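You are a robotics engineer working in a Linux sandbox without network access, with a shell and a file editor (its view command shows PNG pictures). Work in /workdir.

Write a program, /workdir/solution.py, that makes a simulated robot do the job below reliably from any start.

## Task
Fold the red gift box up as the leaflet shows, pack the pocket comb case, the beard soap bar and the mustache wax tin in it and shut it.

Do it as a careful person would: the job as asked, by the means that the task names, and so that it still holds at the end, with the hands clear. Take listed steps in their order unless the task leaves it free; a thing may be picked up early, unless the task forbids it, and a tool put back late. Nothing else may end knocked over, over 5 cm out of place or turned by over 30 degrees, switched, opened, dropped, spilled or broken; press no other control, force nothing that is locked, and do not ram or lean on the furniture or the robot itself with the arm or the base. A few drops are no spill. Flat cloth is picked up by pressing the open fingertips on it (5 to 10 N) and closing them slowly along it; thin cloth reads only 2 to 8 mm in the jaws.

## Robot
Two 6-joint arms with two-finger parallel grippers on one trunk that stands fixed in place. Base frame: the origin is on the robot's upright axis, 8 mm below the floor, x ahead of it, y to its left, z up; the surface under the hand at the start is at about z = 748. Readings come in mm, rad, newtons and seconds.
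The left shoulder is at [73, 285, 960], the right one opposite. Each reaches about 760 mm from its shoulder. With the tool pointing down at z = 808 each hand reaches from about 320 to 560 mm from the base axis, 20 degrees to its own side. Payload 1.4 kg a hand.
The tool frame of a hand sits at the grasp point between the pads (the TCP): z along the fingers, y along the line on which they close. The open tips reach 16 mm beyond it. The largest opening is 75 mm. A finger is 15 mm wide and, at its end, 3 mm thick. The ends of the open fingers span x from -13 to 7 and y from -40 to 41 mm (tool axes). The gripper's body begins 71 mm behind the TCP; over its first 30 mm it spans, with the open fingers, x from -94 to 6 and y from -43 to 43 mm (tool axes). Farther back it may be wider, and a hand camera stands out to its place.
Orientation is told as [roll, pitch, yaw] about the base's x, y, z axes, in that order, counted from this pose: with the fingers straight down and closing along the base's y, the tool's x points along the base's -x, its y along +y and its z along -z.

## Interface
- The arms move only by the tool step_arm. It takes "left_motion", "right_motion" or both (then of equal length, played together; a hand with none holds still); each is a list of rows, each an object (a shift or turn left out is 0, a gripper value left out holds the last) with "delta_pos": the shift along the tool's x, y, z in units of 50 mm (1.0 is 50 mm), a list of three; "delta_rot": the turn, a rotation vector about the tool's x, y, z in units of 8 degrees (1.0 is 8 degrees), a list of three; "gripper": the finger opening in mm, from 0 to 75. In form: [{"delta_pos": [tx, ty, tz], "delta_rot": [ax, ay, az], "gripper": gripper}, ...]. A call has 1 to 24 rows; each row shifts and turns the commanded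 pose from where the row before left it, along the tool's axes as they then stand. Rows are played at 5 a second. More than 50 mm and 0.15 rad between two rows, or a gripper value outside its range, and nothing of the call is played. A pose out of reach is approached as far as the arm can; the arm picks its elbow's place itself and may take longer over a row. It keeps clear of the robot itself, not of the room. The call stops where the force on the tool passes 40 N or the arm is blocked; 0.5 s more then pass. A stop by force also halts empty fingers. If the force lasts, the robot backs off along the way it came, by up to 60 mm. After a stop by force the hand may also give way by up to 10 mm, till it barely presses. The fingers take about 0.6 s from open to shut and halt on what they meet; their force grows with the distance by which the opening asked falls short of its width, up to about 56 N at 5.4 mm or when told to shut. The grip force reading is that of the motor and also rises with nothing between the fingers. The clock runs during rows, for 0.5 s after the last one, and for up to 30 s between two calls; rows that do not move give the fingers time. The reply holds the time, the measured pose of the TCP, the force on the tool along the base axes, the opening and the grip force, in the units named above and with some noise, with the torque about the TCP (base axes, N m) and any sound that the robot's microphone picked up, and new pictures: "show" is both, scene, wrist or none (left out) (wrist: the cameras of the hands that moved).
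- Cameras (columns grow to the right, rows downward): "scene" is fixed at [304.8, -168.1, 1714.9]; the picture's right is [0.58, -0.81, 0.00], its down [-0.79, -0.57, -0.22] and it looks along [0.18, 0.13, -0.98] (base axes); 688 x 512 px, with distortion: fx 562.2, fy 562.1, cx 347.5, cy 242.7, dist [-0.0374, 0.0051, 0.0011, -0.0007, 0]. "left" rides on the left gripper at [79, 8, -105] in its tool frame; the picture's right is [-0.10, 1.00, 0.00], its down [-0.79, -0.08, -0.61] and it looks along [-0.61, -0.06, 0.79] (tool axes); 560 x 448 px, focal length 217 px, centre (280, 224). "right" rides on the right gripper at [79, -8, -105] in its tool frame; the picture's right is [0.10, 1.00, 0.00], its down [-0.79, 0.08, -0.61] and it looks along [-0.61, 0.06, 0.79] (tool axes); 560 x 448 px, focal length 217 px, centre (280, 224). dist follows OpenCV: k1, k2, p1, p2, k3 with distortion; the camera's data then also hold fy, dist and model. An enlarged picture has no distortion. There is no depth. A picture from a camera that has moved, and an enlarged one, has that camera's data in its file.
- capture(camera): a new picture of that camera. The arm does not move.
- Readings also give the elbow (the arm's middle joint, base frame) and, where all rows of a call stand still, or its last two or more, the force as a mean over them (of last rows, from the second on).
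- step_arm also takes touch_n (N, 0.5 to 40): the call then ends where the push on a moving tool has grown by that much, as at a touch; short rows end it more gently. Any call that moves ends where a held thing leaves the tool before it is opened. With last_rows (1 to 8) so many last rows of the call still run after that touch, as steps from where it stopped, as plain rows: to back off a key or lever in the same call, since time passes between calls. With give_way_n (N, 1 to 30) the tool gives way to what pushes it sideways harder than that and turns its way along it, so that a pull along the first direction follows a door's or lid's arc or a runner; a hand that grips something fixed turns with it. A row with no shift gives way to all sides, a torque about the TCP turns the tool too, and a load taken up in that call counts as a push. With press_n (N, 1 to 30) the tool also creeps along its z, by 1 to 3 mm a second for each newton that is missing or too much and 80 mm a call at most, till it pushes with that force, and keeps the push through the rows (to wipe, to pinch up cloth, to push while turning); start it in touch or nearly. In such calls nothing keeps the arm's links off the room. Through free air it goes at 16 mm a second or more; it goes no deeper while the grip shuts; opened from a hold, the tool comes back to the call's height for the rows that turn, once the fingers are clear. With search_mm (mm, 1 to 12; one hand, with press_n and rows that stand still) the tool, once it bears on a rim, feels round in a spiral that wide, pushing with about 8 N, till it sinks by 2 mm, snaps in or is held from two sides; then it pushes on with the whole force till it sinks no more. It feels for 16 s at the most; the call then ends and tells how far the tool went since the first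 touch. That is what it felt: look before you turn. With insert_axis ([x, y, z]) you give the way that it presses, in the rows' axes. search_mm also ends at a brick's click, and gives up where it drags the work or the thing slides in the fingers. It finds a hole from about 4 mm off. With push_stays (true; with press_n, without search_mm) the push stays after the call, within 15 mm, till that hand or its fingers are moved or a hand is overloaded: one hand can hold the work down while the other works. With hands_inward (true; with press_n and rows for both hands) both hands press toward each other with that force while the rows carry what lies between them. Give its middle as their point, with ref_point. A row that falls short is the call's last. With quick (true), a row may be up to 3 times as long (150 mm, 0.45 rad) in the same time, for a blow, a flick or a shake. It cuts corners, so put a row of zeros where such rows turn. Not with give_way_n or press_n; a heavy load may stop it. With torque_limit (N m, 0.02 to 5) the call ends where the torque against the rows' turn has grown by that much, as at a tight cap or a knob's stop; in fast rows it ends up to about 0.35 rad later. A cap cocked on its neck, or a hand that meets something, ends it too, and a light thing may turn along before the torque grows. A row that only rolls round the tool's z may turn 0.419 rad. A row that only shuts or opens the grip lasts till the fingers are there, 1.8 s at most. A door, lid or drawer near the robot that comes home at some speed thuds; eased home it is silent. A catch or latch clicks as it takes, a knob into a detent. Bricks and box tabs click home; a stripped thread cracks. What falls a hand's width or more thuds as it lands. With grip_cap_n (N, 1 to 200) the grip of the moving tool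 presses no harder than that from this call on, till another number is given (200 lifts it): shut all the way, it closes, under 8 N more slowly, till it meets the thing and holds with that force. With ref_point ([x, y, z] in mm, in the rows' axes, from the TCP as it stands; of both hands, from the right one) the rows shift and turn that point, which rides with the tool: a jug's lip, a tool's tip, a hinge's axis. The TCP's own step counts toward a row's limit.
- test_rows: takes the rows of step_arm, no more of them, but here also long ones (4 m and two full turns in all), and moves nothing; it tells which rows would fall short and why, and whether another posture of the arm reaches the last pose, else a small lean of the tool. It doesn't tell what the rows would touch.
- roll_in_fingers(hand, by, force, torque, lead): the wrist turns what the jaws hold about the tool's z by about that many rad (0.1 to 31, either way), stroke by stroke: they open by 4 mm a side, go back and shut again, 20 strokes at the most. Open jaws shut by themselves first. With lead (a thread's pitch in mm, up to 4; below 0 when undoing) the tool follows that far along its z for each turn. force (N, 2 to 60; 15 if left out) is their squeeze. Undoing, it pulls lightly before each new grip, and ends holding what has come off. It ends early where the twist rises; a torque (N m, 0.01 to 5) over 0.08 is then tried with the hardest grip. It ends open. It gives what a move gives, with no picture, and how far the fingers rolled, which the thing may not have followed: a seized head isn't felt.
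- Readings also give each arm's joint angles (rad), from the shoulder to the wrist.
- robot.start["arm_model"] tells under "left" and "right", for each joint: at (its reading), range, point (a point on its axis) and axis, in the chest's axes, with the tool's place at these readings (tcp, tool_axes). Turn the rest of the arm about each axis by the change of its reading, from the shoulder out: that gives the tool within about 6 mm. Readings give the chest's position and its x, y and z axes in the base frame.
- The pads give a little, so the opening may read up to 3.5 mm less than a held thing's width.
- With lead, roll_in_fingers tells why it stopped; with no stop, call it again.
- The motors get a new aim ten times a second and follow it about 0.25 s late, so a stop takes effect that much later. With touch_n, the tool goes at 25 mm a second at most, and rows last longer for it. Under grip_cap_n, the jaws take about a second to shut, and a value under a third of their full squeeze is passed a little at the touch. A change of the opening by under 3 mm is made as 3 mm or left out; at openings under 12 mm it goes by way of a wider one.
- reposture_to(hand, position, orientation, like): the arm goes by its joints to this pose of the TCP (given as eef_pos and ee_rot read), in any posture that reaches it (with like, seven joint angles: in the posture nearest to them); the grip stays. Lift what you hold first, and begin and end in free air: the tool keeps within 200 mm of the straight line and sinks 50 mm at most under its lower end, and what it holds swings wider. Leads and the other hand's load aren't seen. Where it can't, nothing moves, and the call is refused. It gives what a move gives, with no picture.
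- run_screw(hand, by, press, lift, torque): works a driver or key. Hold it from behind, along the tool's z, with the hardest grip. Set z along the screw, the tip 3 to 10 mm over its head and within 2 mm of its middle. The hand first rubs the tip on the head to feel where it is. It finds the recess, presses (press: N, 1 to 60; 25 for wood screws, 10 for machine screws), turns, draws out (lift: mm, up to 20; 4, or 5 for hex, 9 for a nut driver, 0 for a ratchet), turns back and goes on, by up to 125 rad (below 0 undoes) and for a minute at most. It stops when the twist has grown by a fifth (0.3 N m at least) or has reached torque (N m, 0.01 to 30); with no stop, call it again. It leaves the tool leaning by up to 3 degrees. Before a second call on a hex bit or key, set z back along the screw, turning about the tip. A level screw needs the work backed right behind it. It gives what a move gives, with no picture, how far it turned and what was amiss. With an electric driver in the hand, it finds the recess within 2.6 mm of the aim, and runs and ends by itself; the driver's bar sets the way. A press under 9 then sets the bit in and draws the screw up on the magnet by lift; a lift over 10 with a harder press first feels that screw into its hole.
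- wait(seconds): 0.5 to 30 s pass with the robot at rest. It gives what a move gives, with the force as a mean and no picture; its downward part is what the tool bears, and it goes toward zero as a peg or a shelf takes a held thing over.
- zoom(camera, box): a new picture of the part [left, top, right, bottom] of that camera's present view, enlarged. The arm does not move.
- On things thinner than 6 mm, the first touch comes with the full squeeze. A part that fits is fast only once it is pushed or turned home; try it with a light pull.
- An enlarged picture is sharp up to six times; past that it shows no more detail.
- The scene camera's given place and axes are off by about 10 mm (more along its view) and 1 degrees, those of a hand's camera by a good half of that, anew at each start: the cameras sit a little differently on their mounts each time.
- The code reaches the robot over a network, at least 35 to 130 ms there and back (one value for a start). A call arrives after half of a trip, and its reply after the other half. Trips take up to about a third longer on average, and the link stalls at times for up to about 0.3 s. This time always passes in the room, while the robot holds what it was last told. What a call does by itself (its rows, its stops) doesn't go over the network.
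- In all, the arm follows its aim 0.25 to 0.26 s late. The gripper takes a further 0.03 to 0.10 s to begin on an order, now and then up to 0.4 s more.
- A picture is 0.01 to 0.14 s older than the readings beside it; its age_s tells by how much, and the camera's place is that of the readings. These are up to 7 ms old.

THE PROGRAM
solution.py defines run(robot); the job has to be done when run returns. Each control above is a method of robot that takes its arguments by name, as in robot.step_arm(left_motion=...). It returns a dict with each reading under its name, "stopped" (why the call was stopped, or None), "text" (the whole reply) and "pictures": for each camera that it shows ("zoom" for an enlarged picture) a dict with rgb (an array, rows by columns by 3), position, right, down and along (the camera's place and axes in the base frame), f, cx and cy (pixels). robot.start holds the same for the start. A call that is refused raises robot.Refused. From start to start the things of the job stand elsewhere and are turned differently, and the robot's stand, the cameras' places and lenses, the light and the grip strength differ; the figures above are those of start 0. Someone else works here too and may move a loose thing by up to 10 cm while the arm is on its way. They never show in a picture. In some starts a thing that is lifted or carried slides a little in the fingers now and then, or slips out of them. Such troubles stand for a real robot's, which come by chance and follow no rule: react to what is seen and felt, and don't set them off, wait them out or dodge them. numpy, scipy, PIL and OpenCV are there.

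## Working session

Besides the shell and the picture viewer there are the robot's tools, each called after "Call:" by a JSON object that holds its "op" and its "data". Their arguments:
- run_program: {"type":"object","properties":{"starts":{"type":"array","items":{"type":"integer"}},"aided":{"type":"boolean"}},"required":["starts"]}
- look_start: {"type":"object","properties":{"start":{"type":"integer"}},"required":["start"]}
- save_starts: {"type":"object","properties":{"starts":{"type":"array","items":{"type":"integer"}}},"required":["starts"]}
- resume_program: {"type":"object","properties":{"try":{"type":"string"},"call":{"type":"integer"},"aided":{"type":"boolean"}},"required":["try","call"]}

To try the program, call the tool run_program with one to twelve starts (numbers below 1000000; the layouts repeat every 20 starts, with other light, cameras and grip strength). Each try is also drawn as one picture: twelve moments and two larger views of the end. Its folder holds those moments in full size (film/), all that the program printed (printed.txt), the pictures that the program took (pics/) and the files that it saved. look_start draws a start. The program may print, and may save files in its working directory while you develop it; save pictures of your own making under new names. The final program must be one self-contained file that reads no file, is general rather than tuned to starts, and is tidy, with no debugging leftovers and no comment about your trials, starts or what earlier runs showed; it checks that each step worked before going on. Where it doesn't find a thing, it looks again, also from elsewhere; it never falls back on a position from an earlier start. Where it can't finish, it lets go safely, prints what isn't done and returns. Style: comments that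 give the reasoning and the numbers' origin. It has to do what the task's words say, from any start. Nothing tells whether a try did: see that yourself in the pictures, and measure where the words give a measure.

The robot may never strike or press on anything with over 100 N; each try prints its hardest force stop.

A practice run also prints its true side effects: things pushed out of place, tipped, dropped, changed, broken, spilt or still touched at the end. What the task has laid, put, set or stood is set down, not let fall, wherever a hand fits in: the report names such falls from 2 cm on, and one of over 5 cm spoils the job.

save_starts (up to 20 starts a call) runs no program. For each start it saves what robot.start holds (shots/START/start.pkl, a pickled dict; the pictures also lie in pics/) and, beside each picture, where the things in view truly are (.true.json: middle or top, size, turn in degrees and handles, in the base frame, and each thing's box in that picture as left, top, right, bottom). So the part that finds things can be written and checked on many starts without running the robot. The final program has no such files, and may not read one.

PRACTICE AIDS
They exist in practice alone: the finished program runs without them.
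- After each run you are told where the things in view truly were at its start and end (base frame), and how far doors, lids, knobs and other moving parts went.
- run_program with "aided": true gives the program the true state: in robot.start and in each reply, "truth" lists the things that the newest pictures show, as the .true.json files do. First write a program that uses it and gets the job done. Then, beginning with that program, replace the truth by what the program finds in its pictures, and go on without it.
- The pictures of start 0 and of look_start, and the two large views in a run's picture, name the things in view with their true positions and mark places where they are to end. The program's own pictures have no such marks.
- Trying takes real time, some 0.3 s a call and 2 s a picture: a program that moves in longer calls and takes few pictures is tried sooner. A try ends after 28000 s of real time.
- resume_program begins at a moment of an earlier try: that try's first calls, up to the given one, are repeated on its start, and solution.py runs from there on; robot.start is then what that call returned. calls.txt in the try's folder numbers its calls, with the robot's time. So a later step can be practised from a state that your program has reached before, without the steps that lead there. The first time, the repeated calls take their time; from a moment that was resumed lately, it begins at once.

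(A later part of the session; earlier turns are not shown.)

```bash
cd /workdir/src && cat sim.py dry.py t.py tm.py tt.py lv.py
```

```text
# whole job in an ideal world, for every layout: reach, logic and clearances.  python3 sim.py "range(20)" [seed] [last step]
import dry; from dry import *
import json,pickle,traceback
cv2.setNumThreads(1); np.set_printoptions(suppress=True,precision=0)
FULL={'comb case':'pocket comb case','soap bar':'beard soap bar','wax tin':'mustache wax tin'}
class S(Job):
    def play(s,paths,**o):
        n=max(map(len,paths.values())); w=s.tag+'/'+dry.where().split('<')[0]
        def rec(k,v,lim):
            if v<lim and v<s.m.get((k,s.tag),(999,))[0]: s.m[k,s.tag]=(round(v),w)
        for k in range(n):
            for h,p in paths.items():
                a=s.arms[h]
                if p: a.goal=p[min(k,len(p)-1)]; a.q=a.goal.q; a.width=max(a.goal.jaws,s.grab)
            if k%4==2 or k==n-1:
                pp={h:D.parts(s,h) for h in HANDS}
                if apart(s.arms['left'].tip(),s.arms['right'].tip())[0]<300: rec('gap',viz.mind(pp['left'],pp['right'])[0],8)
                for h in paths:
                    P=np.vstack(pp[h][:-2]); rec('body',np.hypot(np.maximum(P[:,0]-130,0),np.maximum(P[:,2]-830,0))[np.abs(P[:,1])<330].min(initial=99)-42,4)
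                    rec('low',min(Q[:,2].min() for Q in pp[h][2:4]+pp[h][6:])-s.box[2,3],10); rec('leaf',leaflet_room(s.leaflet,P[P[:,2]<s.box[2,3]+265]) if (P[:,2]<s.box[2,3]+265).any() else 99,6); rec('wall',600-np.abs(np.vstack(pp[h])[:,1]).max(),0)
                    for nm,T in s.true.items():
                        if nm!=s.arg and not (s.folding and abs(T[1,3])<100): rec(nm[:4],norm(np.maximum(np.abs(apply(inv(T),P))-np.array(THINGS[nm].size)*(.5,.5,1),0),axis=1).min(),6)
    def settle(s,h): pass
    def wait(s,t): pass
    def held_view(s,n): pass
    def hand_view(s,*a): return s
    def find(s,n): s.tag='find'; s.park(); return s.true[n]
    def pick(s,n): r=Job.pick(s,n); s.grip=r[1]; return r
    def let_go(s,n,t,sp): s.true[n]=s.world(THINGS[n].hand,t).pose@inv(s.grip); Job.let_go(s,n,t,sp); s.grab=0
    def fetch(s,n,p):
        h=THINGS[n].hand; Job.fetch(s,n,p); s.true[n]=level(*s.arms[h].tip()[:2,3],p[2,3],yaw_of(p)); s.log.append('fetch')
    def inspect(s,ex):
        s.folds.update(ex); s.box=s.box@level(*s.rng.normal(0,2.5,2),0,s.rng.normal(0,1)) if s.folding or s.tag=='drag' else s.box
        if leaflet_room(s.leaflet,apply(s.box,s.edges()))<-3: s.log.append('CARD-LEAF')
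def tagged(n):
    f=getattr(Job,n)
    def g(s,a,*b):
        s.tag=n; s.arg=a if isinstance(a,str) else ''
        if n in('drag','put_aside'): s.log.append(n[0].upper()+s.arg[:1])
        try: return f(s,a,*b)
        except Trouble as t:
            if 'drawn' not in str(t): s.log.append('[%s %s]'%(' '.join('%s:%s'%(f.name,f.line[:28]) for f in traceback.extract_tb(t.__traceback__)[1:2]),str(t)[4:]))
            raise
    setattr(S,n,g)
for n in 'drag put_aside pack pop_ear raise_wall flatten_ear stand_back stand_front fold_back_ear fold_front_ear pop_side raise_side crease_ridge roll_side fold_wing fold_tuck lower_lid tuck_in press_lid'.split(): tagged(n)
_r=S.roll_side
def roll(s,h): _r(s,h); s.clicks+=2
S.roll_side=roll; dry.print=lambda *a:None
LEAF={0:(704,-79,-99),2:(640,-86,-91),3:(582,74,-88),7:(662,85,-96),11:(581,-163,-98),1:(640,-25,-88),4:(625,105,-86),5:(590,0,-92),6:(625,40,-88),8:(670,-165,-98),9:(665,45,-95),10:(670,155,-101),12:(645,-120,-87),13:(595,-50,-104),14:(595,-70,-100),15:(640,80,-80),16:(715,-40,-90),17:(690,-80,-87),18:(670,-40,-86),19:(680,-150,-88)}
def one(i,seed,last):
    T={t['name']:t for f in glob.glob(f'/workdir/shots/{i}/pics/*.true.json') for t in json.load(open(f))['things']}; P=lambda t:level(*t['centre'][:2],t['foot_top_z'][0],t['yaw'])
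    class R: start=pickle.load(open(f'/workdir/shots/{i}/start.pkl','rb'))
    s=S(R); s.rng=np.random.default_rng(i+100*seed); s.box=P(T['red gift box']); s.true={n:P(T[FULL[n]]) for n in THINGS}; s.m={}; s.log=[]; s.grab=0; s.arg=s.tag=''
    if seed:
        n=list(THINGS)[s.rng.integers(3)]; s.true[n]=shift(*s.rng.uniform(-60,60,2),0)@s.true[n]
    for a in s.arms.values(): a.offsets=np.radians(s.rng.normal(0,1,6)*[.5,.5,.5,2.2,2.2,2.2])
    s.leaflet=level(*LEAF[i][:2],s.box[2,3],LEAF[i][2]); e={16:280,0:258,8:250,9:240,18:235,19:245}.get(i,170); s.table=np.array([(e,-520),(700,-520),(700,520),(e,520)])
    try:
        for step in Job.STEPS[1:]:
            getattr(s,step)(); s.log.append('.')
            if step==last: break
    except (Trouble,Failure) as t: s.log.append('FAIL %s %s'%(t,[f.name for f in traceback.extract_tb(t.__traceback__)[1:4]]))
    L=[x for k,x in enumerate(s.log) if len(x)<8 or x[:25] not in [y[:25] for y in s.log[:k]]]
    return f'{i} {s.lead[0]} '+''.join(L)+' '+' '.join('%s%d@%s'%(k[0],*v) for k,v in s.m.items())
if __name__=='__main__':
    import multiprocessing as mp
    a=sys.argv+['0','']
    with mp.Pool(2) as p: print(*p.starmap(one,[(i,int(a[2]),a[3]) for i in eval(a[1])],1),sep='\n')
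# offline check of each fold: reach, trunk, arm gap, card hits in transit, room needed ahead
import sys,os; sys.path.insert(0,'/workdir/dev'); import viz,fast,glob,numpy as np
exec(''.join(open(f).read() for f in sorted(glob.glob('/workdir/src/p[0-9]*.py'))))
def where():
    f=sys._getframe(2); o=[]
    while f.f_code.co_name not in('one','<module>'):
        if f.f_code.co_name not in('go','<lambda>'): o.append('%s:%d'%(f.f_code.co_name,f.f_lineno-f.f_code.co_firstlineno))
        f=f.f_back
    return '<'.join(o[:3])
class R: start=viz.ST
class D(Job):
    def parts(s,h):
        a=s.arms[h]; return viz.hand(a.tip(),a.goal.jaws,h)+viz.links(h,a.q+a.flex(a.q))
    def play(s,paths,**o):
        w=where(); n=max(map(len,paths.values())); ang={k.replace('_',' '):v for k,v in s.folds.items()}; transit=any(t in w for t in('enter','swing','withdraw','hold_'))
        def rec(k,v,*i):
            if v<s.m.get(k,(999,))[0]: s.m[k]=(round(v),w,*i)
        for k in range(n):
            for h,p in paths.items():
                a=s.arms[h]
                if p: a.goal=p[min(k,len(p)-1)]; a.q=a.goal.q; a.width=a.goal.jaws if not s.grab else s.grab
                m=np.degrees(np.abs(a.q[:,None]-a.chain.limits).min(1)); rec('joint',m.min(),m.argmin()+1)
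            if k%3==2 or k==n-1:
                pp={h:s.parts(h) for h in HANDS}; rec('gap',*viz.mind(pp['left'],pp['right']))
                for h in paths:
                    a=s.arms[h]; P=np.vstack(pp[h][:-2]); rec('body',np.hypot(np.maximum(P[:,0]-130,0),np.maximum(P[:,2]-830,0)).min()-42,h[0])
                    rec('low',min(Q[:,2].min() for Q in pp[h][2:4]+pp[h][6:])-740); Q=apply(inv(s.box),P); Q=Q[Q[:,2]<265]; i=(Q[:,1]-.55*Q[:,2]).argmax(); rec('ahead',-(Q[i,1]-.55*Q[i,2]),np.int32(Q[i]))
                    L=Q[Q[:,2]<30]
                    if len(L): rec('wide',-np.abs(L[:,0]).max())
                    if transit and a.goal.force[2]>-1 and n>1 and (k>2 or 'leave' not in w): rec('card',*fast.full(h,inv(s.box)@a.tip(),int(a.goal.jaws),ang,B=s.box,P=pp[h])[2],h[0],k,n)
    def settle(s,h): pass
    def wait(s,t): pass
    def hand_view(s,*a): return s
    def held_view(s,*a): pass
def fit_thing(s,n,p): s.grab=THINGS[n].size[1]; return p
def seq(L):
    O=OTHER[L]; S=[('pop_ear back',L,dict(back_ear=33)),('raise_wall back',L,dict(back=42)),('flatten_ear back',L,dict(back_ear=0)),('pop_ear front',L,dict(front_ear=33)),('raise_wall front',L,dict(front=45)),('flatten_ear front',L,dict(front_ear=0)),('stand_back',L,dict(back=93,back_ear=-20)),('stand_front',L,dict(front=93,front_ear=-20))]
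    for h in L,O: S+=[('fold_back_ear',h,dict(back_ear=93)),('fold_front_ear',h,dict(front_ear=93))]
    for h in HANDS: S+=[('pop_side',h,dict(top=8,inner=24,back=89,front=89)),('raise_side',h,dict(outer=46,inner=33)),('crease_ridge',h,dict(top=50,inner=30)),('roll_side',h,dict(outer=90,top=90,inner=90))]
    return S+[('pack',n,{}) for n in THINGS]+[('fold_wing',h,dict(wing=92)) for h in HANDS]+[('fold_tuck',L,dict(tuck=77)),('lower_lid',L,dict(lid=50)),('tuck_in',L,dict(lid=74,tuck=101)),('press_lid',L,dict(lid=90,tuck=90))]
def one(i,x,y=0,L='right',yaw=-90):
    s=D(R); s.box=level(x,y,740,yaw); S=seq(L); s.m={}; s.grab=0; s.places={n:level(400,-400 if THINGS[n].hand=='right' else 400,740,-60) for n in THINGS}
    for n,h,d in S[:i]: s.folds.update({crease(h,k):v for k,v in d.items()})
    s.swing(dict.fromkeys(HANDS,s.LOOKOUT),level(385,y,740,-90)); s.m={}; n,h,d=S[i]
    try: getattr(s,n.split()[0])(h,*n.split()[1:]); s.folds.update({crease(h,k):v for k,v in d.items()}); s.withdraw(); e=''
    except Trouble as t: e=str(t)+str([f'{f.name}:{f.line[:50]}' for f in __import__('traceback').extract_tb(t.__traceback__)[1:3]])
    lim=dict(joint=5,gap=22,body=10,low=12,card=6)
    return f'{i} {n} {h[0]} x{x} ahead{-s.m.get("ahead",[0])[0]}{s.m.get("ahead",[0])[-1]} wide{-s.m.get("wide",[0])[0]} body{s.m.get("body",[0])[0]} '+' '.join(f'{k}{v}' for k,v in s.m.items() if v[0]<lim.get(k,-999)).replace('np.int64','')+' '+e
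if __name__=='__main__':
    import multiprocessing as mp
    J=eval(sys.argv[1]) if len(sys.argv)>1 else [(i,330 if i<2 else 385) for i in range(len(seq('right')))]
    with mp.Pool(2) as p: print(*p.starmap(one,J,1),sep='\n')
import dry; from dry import *
np.set_printoptions(suppress=True,precision=0,linewidth=200)
def play(s,paths,**o):
    w=dry.where(); best={}
    for k in range(max(map(len,paths.values()))):
        for h,p in paths.items():
            a=s.arms[h]
            if p: a.goal=p[min(k,len(p)-1)]; a.q=a.goal.q; a.width=a.goal.jaws
            pp=s.parts(h); P=np.vstack(pp); I=np.concatenate([[i]*len(x) for i,x in enumerate(pp)])
            best['table']=min(best.get('table',(99,)),(round(P[I>1,2].min()-740),h[0]))
            for sh,T in zip(SHEETS,sheet_poses(s.folds)):
                if any(x in sh[1] for x in SKIP): continue
                L=apply(inv(s.box@T),P); m=np.abs(L[:,2]-1)<12
                for l,i in zip(L[m],I[m]):
                    d=within(PANELS[sh[1]].outline,l); v=np.hypot(min(d,0),l[2]-1) if d<0 or abs(l[2]-1)>3 else -d
                    best[crease(*sh)]=min(best.get(crease(*sh),(99,)),(round(v),h[0],int(i),k))
    b={k:v for k,v in best.items() if v[0]<8}
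    if b: print('  ',w,b)
D.play=play
for i,x,SKIP in eval(sys.argv[1]): print(one(i,x))
# offline test of the measurement: python3 tm.py run[,run] [indices to draw]
from lv import *
import time,multiprocessing as mp
cv2.setNumThreads(1)
def short(k): return ''.join({'left':'L','right':'R','front':'f','back':'b','lid':'l','tuck':'tk','front_ear':'fe','back_ear':'be','outer':'o','top':'t','inner':'i','wing':'w'}[w] for w in k.split())
def draw(M,V,B,F):
    M=Measurement(M.views,B); st=np.r_[0,0,0,[F[k] for k in CREASES],0,0,0,0]; o=[]
    for n,v in enumerate(V):
        im=rgb(v)
        for p in M.contours(n,st,M.poses(st))[2]: cv2.circle(im,tuple(np.int32(p*8)),7,(0,255,255),-1,cv2.LINE_AA,3)
        o.append(im)
    return o
def one(i):
    t=time.process_time(); M=Measurement([view(v) for v in i['views']],i['box0']); ex=i['creases'] if isinstance(i['creases'],dict) else {k:i['folds0'][k] for k in i['creases']}
    L=i.get('locked')
    if L is None:
        L=[]
        if i['call']>760:
            L=[k for k in CREASES if k not in('lid','tuck') and ('wing' not in k or i['call']>911)]
            i['folds0']={**i['folds0'],**{k:95 if 'wing' in k else 90 for k in L}}
            if i['call']>935: i['folds0']['tuck']=min(i['folds0']['tuck'],78 if i['call']<1020 else 97)
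    B,F,sh=M.fit(i['folds0'],ex,L); A=i['tfolds']; D=inv(i['tbox'] if i['tbox'] is not None else i['box'])@B
    return '%s %d %s %.1fs sh%.2f err%s '%(i['run'][4:],i['call'],i['tag'],time.process_time()-t,sh,np.r_[D[:2,3],yaw_of(D)])+' '.join('%s=%.0f(%.0f)'%(short(k),v,A.get(k,np.nan)) for k,v in F.items() if k in ex or abs(v-A.get(k,i['folds'][k]))>3),draw(M,i['views'],B,F)
if __name__=='__main__':
    I=[i for r in sys.argv[1].split(',') for i in insp(r)]
    if len(sys.argv)>2: I=[i for i in I if i['call'] in map(int,sys.argv[2:])]
    with mp.Pool(2) as p: R=p.map(one,I,1)
    for r in R: print(r[0])
    if len(sys.argv)>2: sheet([im for r in R for im in r[1]],3,620)
from lv import *
import time
FULL={'comb case':'pocket comb case','soap bar':'beard soap bar','wax tin':'mustache wax tin'}
for r in sys.argv[1].split(','):
  for c in views(r):
    if not c['by'].startswith(('pick','find:5')): continue
    v=view(c); o=[];t0=time.process_time()
    for n in THINGS:
        t=c['truth'].get(FULL[n]); T=None if t is None else c['G']@level(*t['centre'][:2],t['foot_top_z'][0],t['yaw'])
        for g in ([T@shift(2,2,0)] if T is not None and norm(v.project(T[:3,3])-v.rgb.shape[1::-1]*np.array(.5))<70 else []):
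            p=g if c['by']=='_find:1' else fit_thing(v,n,g)
            if p is not None: o.append(n[:4]+(str(p[:2,3]) if T is None else str(np.r_[(p-T)[:2,3],0 if n=='wax tin' else (yaw_of(inv(T)@p)+90)%180-90])))
            else: o.append(n[:4]+'-')
    print(c['call'],c['by'],*o,'%.1f'%(time.process_time()-t0))
# offline access to logged views
import pickle,cv2,sys,glob,os,numpy as np
exec(''.join(open(f).read() for f in sorted(glob.glob('/workdir/src/p[0-9]*.py'))))
np.set_printoptions(suppress=True,precision=1,linewidth=200)
def stream(p):
    if not os.path.exists(p): return []
    f=open(p,'rb');D=[]
    while True:
        try: D.append(pickle.load(f))
        except EOFError: return D
def views(run): return stream(f'/workdir/runs/{run}/views.pkl')
def rgb(c): return cv2.imdecode(c['pic']['rgb'],1)
def view(c): return View({**c['pic'],'rgb':rgb(c)},c['T'])
def insp(run):
    V=views(run); I=stream(f'/workdir/runs/{run}/insp.pkl')
    for i in I: i['views']=[v for v in V if v['call']<=i['call'] and v['by'].startswith(('inspect','survey'))][-3:]; i['run']=run
    return I
def sheet(ims,c,w=None,name='a'):
    if w: ims=[cv2.resize(np.uint8(i),(w,int(w*.78)),interpolation=cv2.INTER_AREA) for i in ims]
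    while len(ims)%c: ims.append(ims[0]*0)
    cv2.imwrite(f'/workdir/v/{name}.png',np.vstack([np.hstack(ims[i:i+c]) for i in range(0,len(ims),c)])[...,::-1])
```

```bash
cd /workdir/src && cat p4a_see.py; cat ../runs/098_start2/o.txt; nproc
```

```text
# ---------------------------------------------------------------------------- seeing

def camera_pose(picture):
    axes = np.column_stack([picture['right'], picture['down'], picture['along']])
    return pose(nearest_rotation(axes), picture['position'])


class View:
    """A picture without distortion, and the best known pose T of its camera."""

    def __init__(self, picture, T):
        self.T, self.focal = T, picture['f']
        self.centre = np.array([picture['cx'], picture['cy']]) - .5
        self.rgb = cv2.GaussianBlur(np.float32(picture['rgb']), (0, 0), .7)

    def project(self, points, T=None):
        T = self.T if T is None else T
        local = (points - T[:3, 3]) @ T[:3, :3]
        return self.centre + self.focal * local[..., :2] / np.maximum(local[..., 2:], 1)

    def on_plane(self, pixels, z, T=None):
        T = self.T if T is None else T
        rays = np.c_[(pixels - self.centre) / self.focal, np.ones(len(pixels))] @ T[:3, :3].T
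        return T[:3, 3] + rays * ((z - T[2, 3]) / np.minimum(rays[:, 2], -.02))[:, None]

    def colour(self, pixels):
        pixels = np.float32(np.clip(pixels, -9, 9999))
        return cv2.remap(self.rgb, pixels[..., 0], pixels[..., 1], cv2.INTER_LINEAR)

    def plan(self, xs, ys, z):
        """The level z as seen from straight above: a row for each y, a column for each x."""
        return self.colour(self.project(np.stack(np.meshgrid(xs, ys, [z]), -1)[:, :, 0]))


def is_red(rgb):
    return (rgb[..., 0] > 1.7 * rgb[..., 1]) & (rgb[..., 0] > 35)


def rim_points(outline, spacing):
    """Points along the longer sides of an anticlockwise outline, and their outward normals."""
    points, normals = [], []
    for a, b in zip(outline[:-1], outline[1:]):
        length, along = norm(b - a), unit(b - a)
        if length >= 8:
            for distance in np.linspace(2, length - 2, max(2, int(length / spacing))):
                points.append((*(a + distance * along), 0))
                normals.append((along[1], -along[0], 0))
    return np.array(points), np.array(normals)


RIM, RIM_NORMAL = rim_points(OUTLINE, 4)
PLAIN = (np.abs(RIM[:, 0]) < 206) | (np.abs(np.abs(RIM[:, 1]) - 29.5) > 12)    # not on the four tabs
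RIM, RIM_NORMAL = RIM[PLAIN], RIM_NORMAL[PLAIN]


def spot_blank(view, z):
    """Rough pose of the flat blank: its outline is tried at every place and turn before the robot."""
    xs, ys = np.arange(-120, 881, 5.), np.arange(-600, 601, 5.)
    plan = view.plan(xs, ys, z)
    red = is_red(plan)
    if not red.any():
        return None
    # Red speaks for the blank and bright table against it; dark things may just hide it.
    votes = np.float32(red) - (~red & (plan[..., 1] > .8 * np.median(plan[red, 0])))
    best, found = 1000, None        # the whole blank has about 3900 cells
    for yaw in range(-180, 180, 5):
        shape = np.zeros((121, 121), 'f')
        cv2.fillPoly(shape, [np.int32(np.round(OUTLINE @ rz(yaw)[:2, :2].T / 5 + 60))], 1)
        match = cv2.matchTemplate(votes, 2 * shape - cv2.dilate(shape, np.ones((7, 7))), cv2.TM_CCORR)
        _, score, _, (i, j) = cv2.minMaxLoc(match)
        if score > best:
            best, found = score, level(xs[i + 60], ys[j + 60], z, yaw)
    return found


def red_to_table(view, pixels, normals, reach):
    """Where red card gives way to bright table along each normal, and whether it does."""
    steps = np.arange(-reach - 3, reach + 3.01, .5)
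    rgb = view.colour(pixels[:, None] + normals[:, None] * steps[None, :, None])
    inside, outside, green = rgb[:, :-10], rgb[:, 10:], rgb[..., 1]
    fits = is_red(inside) & (outside[..., 0] < 1.45 * outside[..., 1]) & (outside[..., 1] > .7 * inside[..., 0])
    score = (green[:, 6:-4] - green[:, 4:-6]) * fits / (1 + (steps[5:-5] / reach) ** 2)
    best = score.argmax(1)
    rise = np.maximum(np.diff(np.take_along_axis(green, best[:, None] + np.arange(11), 1)), 0) ** 2
    fine = (rise * (np.arange(10) * .5 + .25)).sum(1) / (rise.sum(1) + 1e-6)
    # Blur lets the brighter side eat 0.38 pixels into the darker one.
    return pixels + normals * (steps[best] + fine + .38)[:, None], score.max(1) > 4


def locate_camera(view, blank, reaches=(25, 20, 14, 8, 4, 3)):
    """Correct view.T so that the flat blank's rim is where the picture shows it.
    Gives the covariance of the result, or None if the rim does not fit."""
    for reach in reaches:
        rim = RIM.copy()
        faces_camera = ((apply(inv(blank), view.T[:3, 3]) - RIM) * RIM_NORMAL).sum(1) > 0
        rim[:, 2] = np.where(faces_camera, 0, 1.6)      # the card's lower or upper edge shows
        pixels = view.project(apply(blank, rim))
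        along = unit(view.project(apply(blank, rim + RIM_NORMAL @ rz(90).T)) - pixels)
        out = view.project(apply(blank, rim + RIM_NORMAL)) - pixels
        out = unit(out - along * (out * along).sum(1)[:, None])
        seen, good = red_to_table(view, pixels, out, reach)
        if good.sum() < 50:
            return None
        points, seen, out = apply(blank, rim[good]), seen[good], out[good]

        def misfit(step):
            return np.r_[((view.project(points, nudge(view.T, step)) - seen) * out).sum(1), step * .01 * reach]

        fit = least_squares(misfit, np.zeros(6), loss='cauchy', f_scale=reach / 6)
        view.T = nudge(view.T, fit.x)
    return inv(fit.jac.T @ fit.jac) / 4 if (np.abs(fit.fun[:-6]) < .7).mean() > .8 else None


def red_rim(view):
    """Pixels where the largest red patch meets the table, and their outward normals."""
    red = cv2.morphologyEx(np.uint8(is_red(view.rgb)), cv2.MORPH_CLOSE, np.ones((3, 3)))
    contours = cv2.findContours(red, cv2.RETR_EXTERNAL, cv2.CHAIN_APPROX_NONE)[0]
    if not contours:
        return np.zeros((0, 2)), np.zeros((0, 2))
    contour = np.float64(max(contours, key=cv2.contourArea)[:, 0])
    some = slice(0, None, max(3, len(contour) // 260))
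    normals = unit(np.roll(contour, -4, 0) - np.roll(contour, 4, 0))[some, ::-1] * (-1, 1)
    pixels, good = red_to_table(view, contour[some], normals, 2)
    return pixels[good], normals[good]


class Calibration:
    """Finds one arm's errors from pictures of the flat blank taken by its hand camera:
    six joint offsets, the camera's place and turn on the hand, the shoulder's shift and tilt."""

    SPREAD = np.array([1, 1, 1, 4, 4, 4, 6, 6, 6, 1, 1, 1, 25, 25, 15, 1.5, 1.5])   # likely sizes

    def __init__(self, arm, blank):
        self.arm, self.blank = arm, blank
        self.errors, self.joints, self.views, self.rims = np.zeros(17), [], [], []

    def add(self, picture):
        self.arm.nominal_mount = inv(self.arm.reading @ TIP) @ camera_pose(picture)
        self.joints.append(self.arm.q + self.arm.flex(self.arm.q))
        self.views.append(View(picture, None))
        self.rims.append(red_rim(self.views[-1]))

    def unpack(self, errors):
        shoulder = self.arm.chain.points[0]
        base = nudge(shift(*shoulder), np.r_[errors[12:], 0]) @ shift(*-shoulder)
        return np.radians(errors[:6]), base, nudge(self.arm.nominal_mount, errors[6:12])

    def cameras(self, errors):
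        offsets, base, mount = self.unpack(errors)
        return [base @ self.arm.chain.forward(q + offsets) @ TIP @ mount for q in self.joints]

    def rough(self, scales):
        """Pair each seen rim point with the nearest like point of the outline, ever more strictly."""
        to_blank = inv(self.blank)
        for scale in scales:
            weight = 10 + 2 * scale
            tree, pairs = cKDTree(np.c_[RIM, RIM_NORMAL * weight]), []
            for T, view, (pixels, normals) in zip(self.cameras(self.errors), self.views, self.rims):
                T = to_blank @ T
                points = view.on_plane(pixels, 1, T)
                out = unit(np.cross(view.on_plane(pixels + normals[:, ::-1] * (1, -1), 1, T) - points, (0, 0, 1)))
                distance, index = tree.query(np.c_[points, out * weight])
                pixel_size = np.abs(((view.on_plane(pixels + normals, 1, T) - points) * out).sum(1))
                near = distance < 10 + 4 * scale
                pairs.append((view, pixels[near], index[near], scale * (.5 + .5 * pixel_size[near])))

            def misfit(errors):
                return np.concatenate([((view.on_plane(pixels, 1, to_blank @ T) - RIM[i]) * RIM_NORMAL[i]).sum(1) / size
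                                       for T, (view, pixels, i, size) in zip(self.cameras(errors), pairs)])

            miss = misfit(self.errors)
            J = np.column_stack([(misfit(self.errors + step) - miss) / 1e-3 for step in 1e-3 * np.eye(17)])
            trust = .3 / (1 + miss ** 2)
            self.errors = self.errors - np.linalg.solve(J.T * trust @ J + np.diag(self.SPREAD ** -2),
                                                        J.T @ (trust * miss) + self.errors / self.SPREAD ** 2)
        self.arm.offsets, self.arm.base, self.arm.mount = self.unpack(self.errors)

    def fine(self):
        """Locate the camera in each picture and fit the errors to those poses.  True if they agree."""
        weights = []
        for T, view in zip(self.cameras(self.errors), self.views):
            view.T = T
            cov = locate_camera(view, self.blank, (6, 4, 3))
            unmodelled = np.diag([.4, .4, .4, .1, .1, .1]) ** 2
            weights.append(np.zeros((6, 6)) if cov is None else inv(np.linalg.cholesky(cov + unmodelled)))

        def misfit(errors):
            gaps = [inv(view.T) @ T for T, view in zip(self.cameras(errors), self.views)]
            rows = [w @ np.r_[gap[:3, 3], np.degrees(logr(gap[:3, :3]))] for w, gap in zip(weights, gaps)]
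            return np.r_[np.ravel(rows), errors / self.SPREAD]

        fit = least_squares(misfit, self.errors, loss='soft_l1', f_scale=2)
        self.errors = fit.x
        self.arm.offsets, self.arm.base, self.arm.mount = self.unpack(self.errors)
        self.agreeing = sum(w.any() and norm(miss) < 6 for w, miss in zip(weights, fit.fun[:-17].reshape(-1, 6)))
        return self.agreeing >= 7


def find_leaflet(view, blank):
    """Pose of the foot of the leaflet's stand (x along it, y away from the robot), or None.
    The leaflet's lowest row is two drawings in the card's own red, 200 mm apart."""
    xs, ys = np.arange(440, 900, 3.), np.arange(-560, 560, 3.)
    plan = view.plan(xs, ys, blank[2, 3] + 38)
    card = np.median(view.colour(view.project(apply(blank, .7 * RIM))[None])[0], 0)
    red = np.uint8((plan[..., 0] > plan[..., 1] * (card[0] / card[1]) ** .6) & (plan[..., 0] > 35))
    hidden = view.on_plane(view.project(apply(blank, RIM + 4 * RIM_NORMAL)), blank[2, 3] + 38)
    cv2.fillPoly(red, [np.int32((hidden[:, :2] - (xs[0], ys[0])) / 3)], 0)
    _, _, stats, centres = cv2.connectedComponentsWithStats(cv2.morphologyEx(red, cv2.MORPH_CLOSE, np.ones((3, 3))))
    spots = [(xs[0], ys[0]) + 3 * c for c, area in zip(centres, 9 * stats[:, 4]) if 2200 < area < 11000]
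    pairs = [(a, b) for a in spots for b in spots if a[1] - b[1] > 160 and norm(a - b) < 225]
    if not pairs:
        return None
    a, b = min(pairs, key=lambda pair: pair[0][0] + pair[1][0])
    return level(*(a + b) / 2, blank[2, 3], np.degrees(np.arctan2(*(b - a)[::-1]))) @ shift(0, -24, 0)


def leaflet_room(leaflet, points):
    """How far the points keep from the leaflet, a board 420 mm wide that leans back by 30 degrees."""
    if leaflet is None:
        return np.inf
    along, ahead, up = apply(inv(leaflet), points).T
    return np.maximum(.55 * up - ahead, np.abs(along) - 212).min()


def find_table(view, blank):
    """The outline of as much of the table top as the view shows."""
    xs, ys = np.arange(100, 700, 5.), np.arange(-620, 620, 5.)
    around = apply(blank, RIM + 8 * RIM_NORMAL)
    ratio = view.plan(xs, ys, blank[2, 3]) / np.median(view.colour(view.project(around)[None])[0], 0)
    table = np.uint8((ratio.min(2) > .72) & (ratio.max(2) < 1.15 * ratio.min(2)))
    table = cv2.morphologyEx(table, cv2.MORPH_OPEN, np.ones((5, 5)))
    cv2.fillPoly(table, [np.int32((apply(blank, RIM)[:, :2] - (xs[0], ys[0])) / 5)], 1)
    largest = max(cv2.findContours(table, cv2.RETR_EXTERNAL, cv2.CHAIN_APPROX_SIMPLE)[0], key=cv2.contourArea)
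    return (xs[0], ys[0]) + 5 * cv2.convexHull(largest)[:, 0]


cal 36 box [285.9 -12.7 741.7] -96 gauge [-8.1 -1.7  2.7] leaflet [640.1 -86.2 -91.1]
-- calibrate 36
75 put_aside c
-- clear_table 79
94 drag mv[0 4 0]
130 pop_wing r Rw=29
161 raise_back r mv[3 1 0] b=32 Rw=26
-- lift_back_wall 161
188 drag
223 pop_front r f=2
250 pop_front r f=2
282 pop_front r f=2
314 pop_front r f=32
-- lift_front_wall 314
335 stand_back r b=94 Lbe=-17 Rbe=-14 Rw=28
356 flatten_wing r Rw=-2
380 stand_front r f=90 Lfe=-13 Rfe=-13
-- stand_long_walls 380
406 fold_back_ear r b=85 Rbe=91
430 fold_front_ear r Rfe=93
453 fold_back_ear l Lbe=96
478 fold_front_ear l Lfe=96
-- fold_ears 478
510 pop_side l Li=9(26) Lt=30(9)
531 raise_side l Li=11(29) Lo=47 Lt=28(9)
557 crease_ridge l Li=15(33) Lo=52 Lt=60(44)
  !! 590 bear_down:4 heard: click, click
596 roll_side l Lbe=82 Lfe=82(90) Li=96(92) Lo=91 Lt=91
-- fold_left_side 596
627 pop_side r Ri=15(-0) Rt=-9(-0)
661 pop_side r Ri=10(20) Rt=24(13)
684 raise_side r Ri=30(23) Ro=48 Rt=8(17)
714 crease_ridge r mv[-5  0  0] Lbe=81(90) Lfe=81(90) Ri=22 Ro=52 Rt=57
  !! 742 roll_side:28 heard: click, click
758 roll_side r mv[-4 -1 -1] sh0.71 Rfe=106(90) Ri=86 Ro=90 Rt=99
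-- fold_right_side 758
798 pack c Rfe=115(90)
  in comb [  9 -17 174]
830 pack s Rfe=101(90) Ro=97(90)
  in soap [ 31  27 177]
872 pack w Rfe=100(90)
  in wax  [-41  18  88]
-- pack_things 875
893 fold_wing l sh0.72 Lw=98 Rfe=101(90)
911 fold_wing r sh0.71 Rfe=100(90) Rw=95
935 fold_tuck r mv[-4 -1 -1] sh0.69 tk=129
-- fold_flaps 935
957 lower_lid r mv[ -3 -20  -8] sh0.59 b=104(91) Lbe=117 Lw=113(96) l=28(46) Rfe=98(90) tk=94
984 lower_lid r mv[ -5 -10  -6] b=92 Lbe=96(90) Lw=96 l=50 Rbe=99(90) tk=79
1012 tuck_in r Lbe=89 Lw=103(96) l=75 Rbe=98(90) Rw=104(95) tk=97
1027 press_lid r mv[-4  2  0] Lw=119(96) l=84 Rbe=98(90) Rw=103(95)
1041 press_lid r mv[-8  1 -1] Lw=118(96) l=85 Rbe=98(90) Rw=105(95)
1055 press_lid r mv[-4  2 -1] Lw=125(96) l=86 Rbe=98(90) Rw=141(95) tk=90(94)
FAILED 1055 Failure('could not fold the lid') ['shut_lid:1900', 'bend:1796', 'until:1784']
real 1933 s
2
```

```bash
cd /workdir/runs/098_start2 && awk '$1>=911 && $1<=1030' trace.txt | cut -c1-170
```

```text
911 fold_wing r sh0.71 Rfe=100(90) Rw=95
913 hold_wall:4 L[112.8 -30.   88.6] g0 F[0 1 1] 
914 hold_wall:5 L[ 70.7 -30.8  68.2] g0 F[ 0 -1  2] 
915 bear_down:1 L[ 70.2 -31.2  60.5] g0 F[ 2 -2  5] 
916 bear_down:4 L[ 70.2 -31.2  59.7] g0 F[ 3 -1 13] 
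920 fold_tuck:16 R[ -1.9  54.3 178.6] g40 F[-2  4  0] 
921 fold_tuck:17 R[  5.7  65.2 170.3] g4 F[ 1 -2  2]  l=-5 tk=87
922 fold_tuck:18 
924 fold_tuck:19 R[  0.4  -0.5 234.7] g0 F[-1  1  0]  l=1 tk=51
925 fold_tuck:23 R[  2.2  33.1 205.8] g0 F[-2  2  1]  Lt=89
926 fold_tuck:25 R[  5.4  11.2 174.8] g0 F[-2  1  2]  l=6 tk=76
927 fold_tuck:25 R[  5.4  19.2 145.2] g0 F[0 1 2]  tk=131
928 fold_tuck:26 
929 fold_tuck:28 R[  0.   17.6 203.6] g0 F[ 1 -1 -2]  l=2 tk=78
930 withdraw:6 R[224.7  16.3 214. ] g0 F[ 0 -1 -1] 
931 withdraw:6 L[223.2 -30.6 102.6] g0 F[-1 -1  0] box[-2.7 -2.6 -1. ]
935 fold_tuck r mv[-4 -1 -1] sh0.69 tk=129
937 hold_wall:4 L[113.9 -41.5  86.8] g0 F[1 0 0] box[ 1.8 -0.7  0.1]
941 hold_wall:5 L[ 71.  -43.5  66.9] g0 F[ 0  0 -1] box[ 1.8 -0.7  0.1]
942 bear_down:1 L[ 72.5 -44.9  60.8] g0 F[ 0 -2  5] box[ 1.8 -0.7  0.1]
943 bear_down:4 L[ 72.6 -45.4  58.6] g0 F[-1  0 15] box[ 1.8 -0.7  0.1] Li=90 Lt=91
945 lower_lid:4 R[ -4.1  75.7 197.8] g0 F[ 1 -3 -1] box[ 1.6 -0.7  0.1]
946 lower_lid:5 R[ -5.3  76.2 147.6] g0 F[ 1 -1  0] box[ 1.6 -0.7  0.1]
947 lower_lid:6 R[ -2.8  -8.8 118.7] g0 F[0 2 1] box[ 2.4 -1.7 -0.6] b=93 Li=88 Lt=92 l=46
948 lower_lid:7 box[ 2.5 -2.5 -1. ]
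949 lower_lid:8 L[224.3 -37.3 104.9] g0 F[-3 -1  1] box[ -2.  -20.7  -8.9] b=91 l=37
950 lower_lid:9 R[ -6.4 -28.7  77.8] g0 F[0 0 2] box[ -2.  -20.7  -8.9] l=75
951 lower_lid:10 box[ -2.  -20.7  -8.9]
952 lower_lid:11 R[ -5.9   8.8 141.4] g0 F[ 0 -2  0] box[ -1.9 -21.   -8.7] l=46
953 withdraw:6 R[223.9   6.8 151.4] g0 F[ 0 -1  0] box[ -2.2 -21.   -8.8]
957 lower_lid r mv[ -3 -20  -8] sh0.59 b=104(91) Lbe=117 Lw=113(96) l=28(46) Rfe=98(90) tk=94
959 hold_wall:4 L[115.6 -41.2  88. ] g0 F[ 1  2 -2] 
964 hold_wall:5 L[ 71.8 -41.6  68.6] g0 F[-1 -1  1] 
965 bear_down:1 L[ 72.6 -43.9  60.1] g0 F[-2  0  4] 
966 bear_down:4 L[ 72.7 -43.7  57.8] g0 F[-1  0 16]  Li=84 Lt=96
968 lower_lid:4 R[ -3.8  24.3 191.6] g0 F[ 1 -2  0] 
973 lower_lid:5 R[ -6.8  26.8 144.6] g0 F[0 0 0] 
974 lower_lid:6 R[ -1.1 -14.6 115.7] g0 F[-1  2  0]  l=53
975 lower_lid:7 
976 lower_lid:8 L[224.5 -37.1 104.1] g0 F[ 0 -1  0] box[ -4.3 -10.4  -7.5] l=48
977 lower_lid:9 R[ -3.2 -31.6  73.3] g0 F[-1  0  1] box[ -4.3 -10.4  -7.5] l=81
978 lower_lid:10 box[ -4.3 -10.4  -7.5]
979 lower_lid:11 R[ -4.5   8.1 140.7] g0 F[ 2 -1  0] box[ -4.3 -10.4  -7.5] l=51
980 withdraw:6 R[224.3   8.5 149.4] g0 F[ 0  0 -2] box[ -4.6 -10.8  -7.2]
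984 lower_lid r mv[ -5 -10  -6] b=92 Lbe=96(90) Lw=96 l=50 Rbe=99(90) tk=79
986 tuck_in:15 R[ -7.4  77.  108.5] g0 F[ 3 -2  0] 
991 tuck_in:16 R[-8.6 71.  19.1] g0 F[-2  1 -1] 
993 tuck_in:17 L[ 43.6 -26.5 157.1] g67 F[1 1 0] 
998 tuck_in:18 L[  2.6 -28.4 121.7] g67 F[0 2 0] 
999 tuck_in:19 R[-8.2 66.7 19.6] g0 F[ 0  1 -1] 
1000 tuck_in:21 L[  4.3 -26.1 105.5] g46 F[0 1 1] R[-8.1 64.3 19.2] g0 F[-1  3 -1]  l=56 tk=93
1001 tuck_in:21 L[  4.7 -29.2  93.5] g37 F[0 0 0] R[-8.2 64.4 19.2] g0 F[-1  3 -1]  l=64 tk=115
1002 tuck_in:21 L[  5.1 -32.4  83.3] g37 F[ 1 -2  2] R[-8.1 64.5 19.2] g0 F[-1  2  0]  l=71
1003 tuck_in:21 L[  5.2 -33.8  72.4] g37 F[0 0 1] R[-8.1 64.5 19.2] g0 F[-1  3 -1]  l=78
1004 tuck_in:21 L[  4.4 -35.3  70. ] g36 F[ 1 -3  1] R[-8.1 64.5 19.2] g0 F[0 1 0]  tk=113
1005 tuck_in:23 L[  2.5 -30.1  77.1] g60 F[ 0  0 -1] R[-7.8 64.9 19. ] g0 F[1 0 0]  l=76 tk=105
1006 tuck_in:24 L[  4.9 -47.6 112. ] g60 F[ 0  0 -1] R[-10.2  79.5 105.1] g0 F[ 0 -1  0]  l=74 tk=101
1007 withdraw:6 L[221.8 -49.9 122.3] g60 F[0 1 0] 
1008 withdraw:6 R[225.3  59.9 117.2] g0 F[0 3 0] 
1012 tuck_in r Lbe=89 Lw=103(96) l=75 Rbe=98(90) Rw=104(95) tk=97
1014 press_lid:1 R[ -4.5 -17.1 118.4] g0 F[3 0 0] box[ 1.5 -0.8 -0.2]
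1019 press_lid:2 R[ -3.7 -25.3  93.6] g0 F[ 0  1 -1] box[ 1.5 -0.8 -0.2]
1020 press_lid:3 R[ -0.4 -31.7  69.2] g0 F[ 4  0 15] box[ 1.5 -0.8 -0.2] l=84 tk=95
1021 press_lid:4 box[ 1.5 -0.8 -0.2]
1022 press_lid:5 R[ -3.3 -30.5 120.5] g0 F[ 0  0 -1] box[-3.2  1.3 -0.5]
1023 withdraw:6 R[223.7 -32.9 131.6] g0 F[0 0 0] box[-3.   1.3 -0.7]
1027 press_lid r mv[-4  2  0] Lw=119(96) l=84 Rbe=98(90) Rw=103(95)
1029 press_lid:1 R[ -3.4 -17.4 115.7] g0 F[ 2 -2  0] 
```

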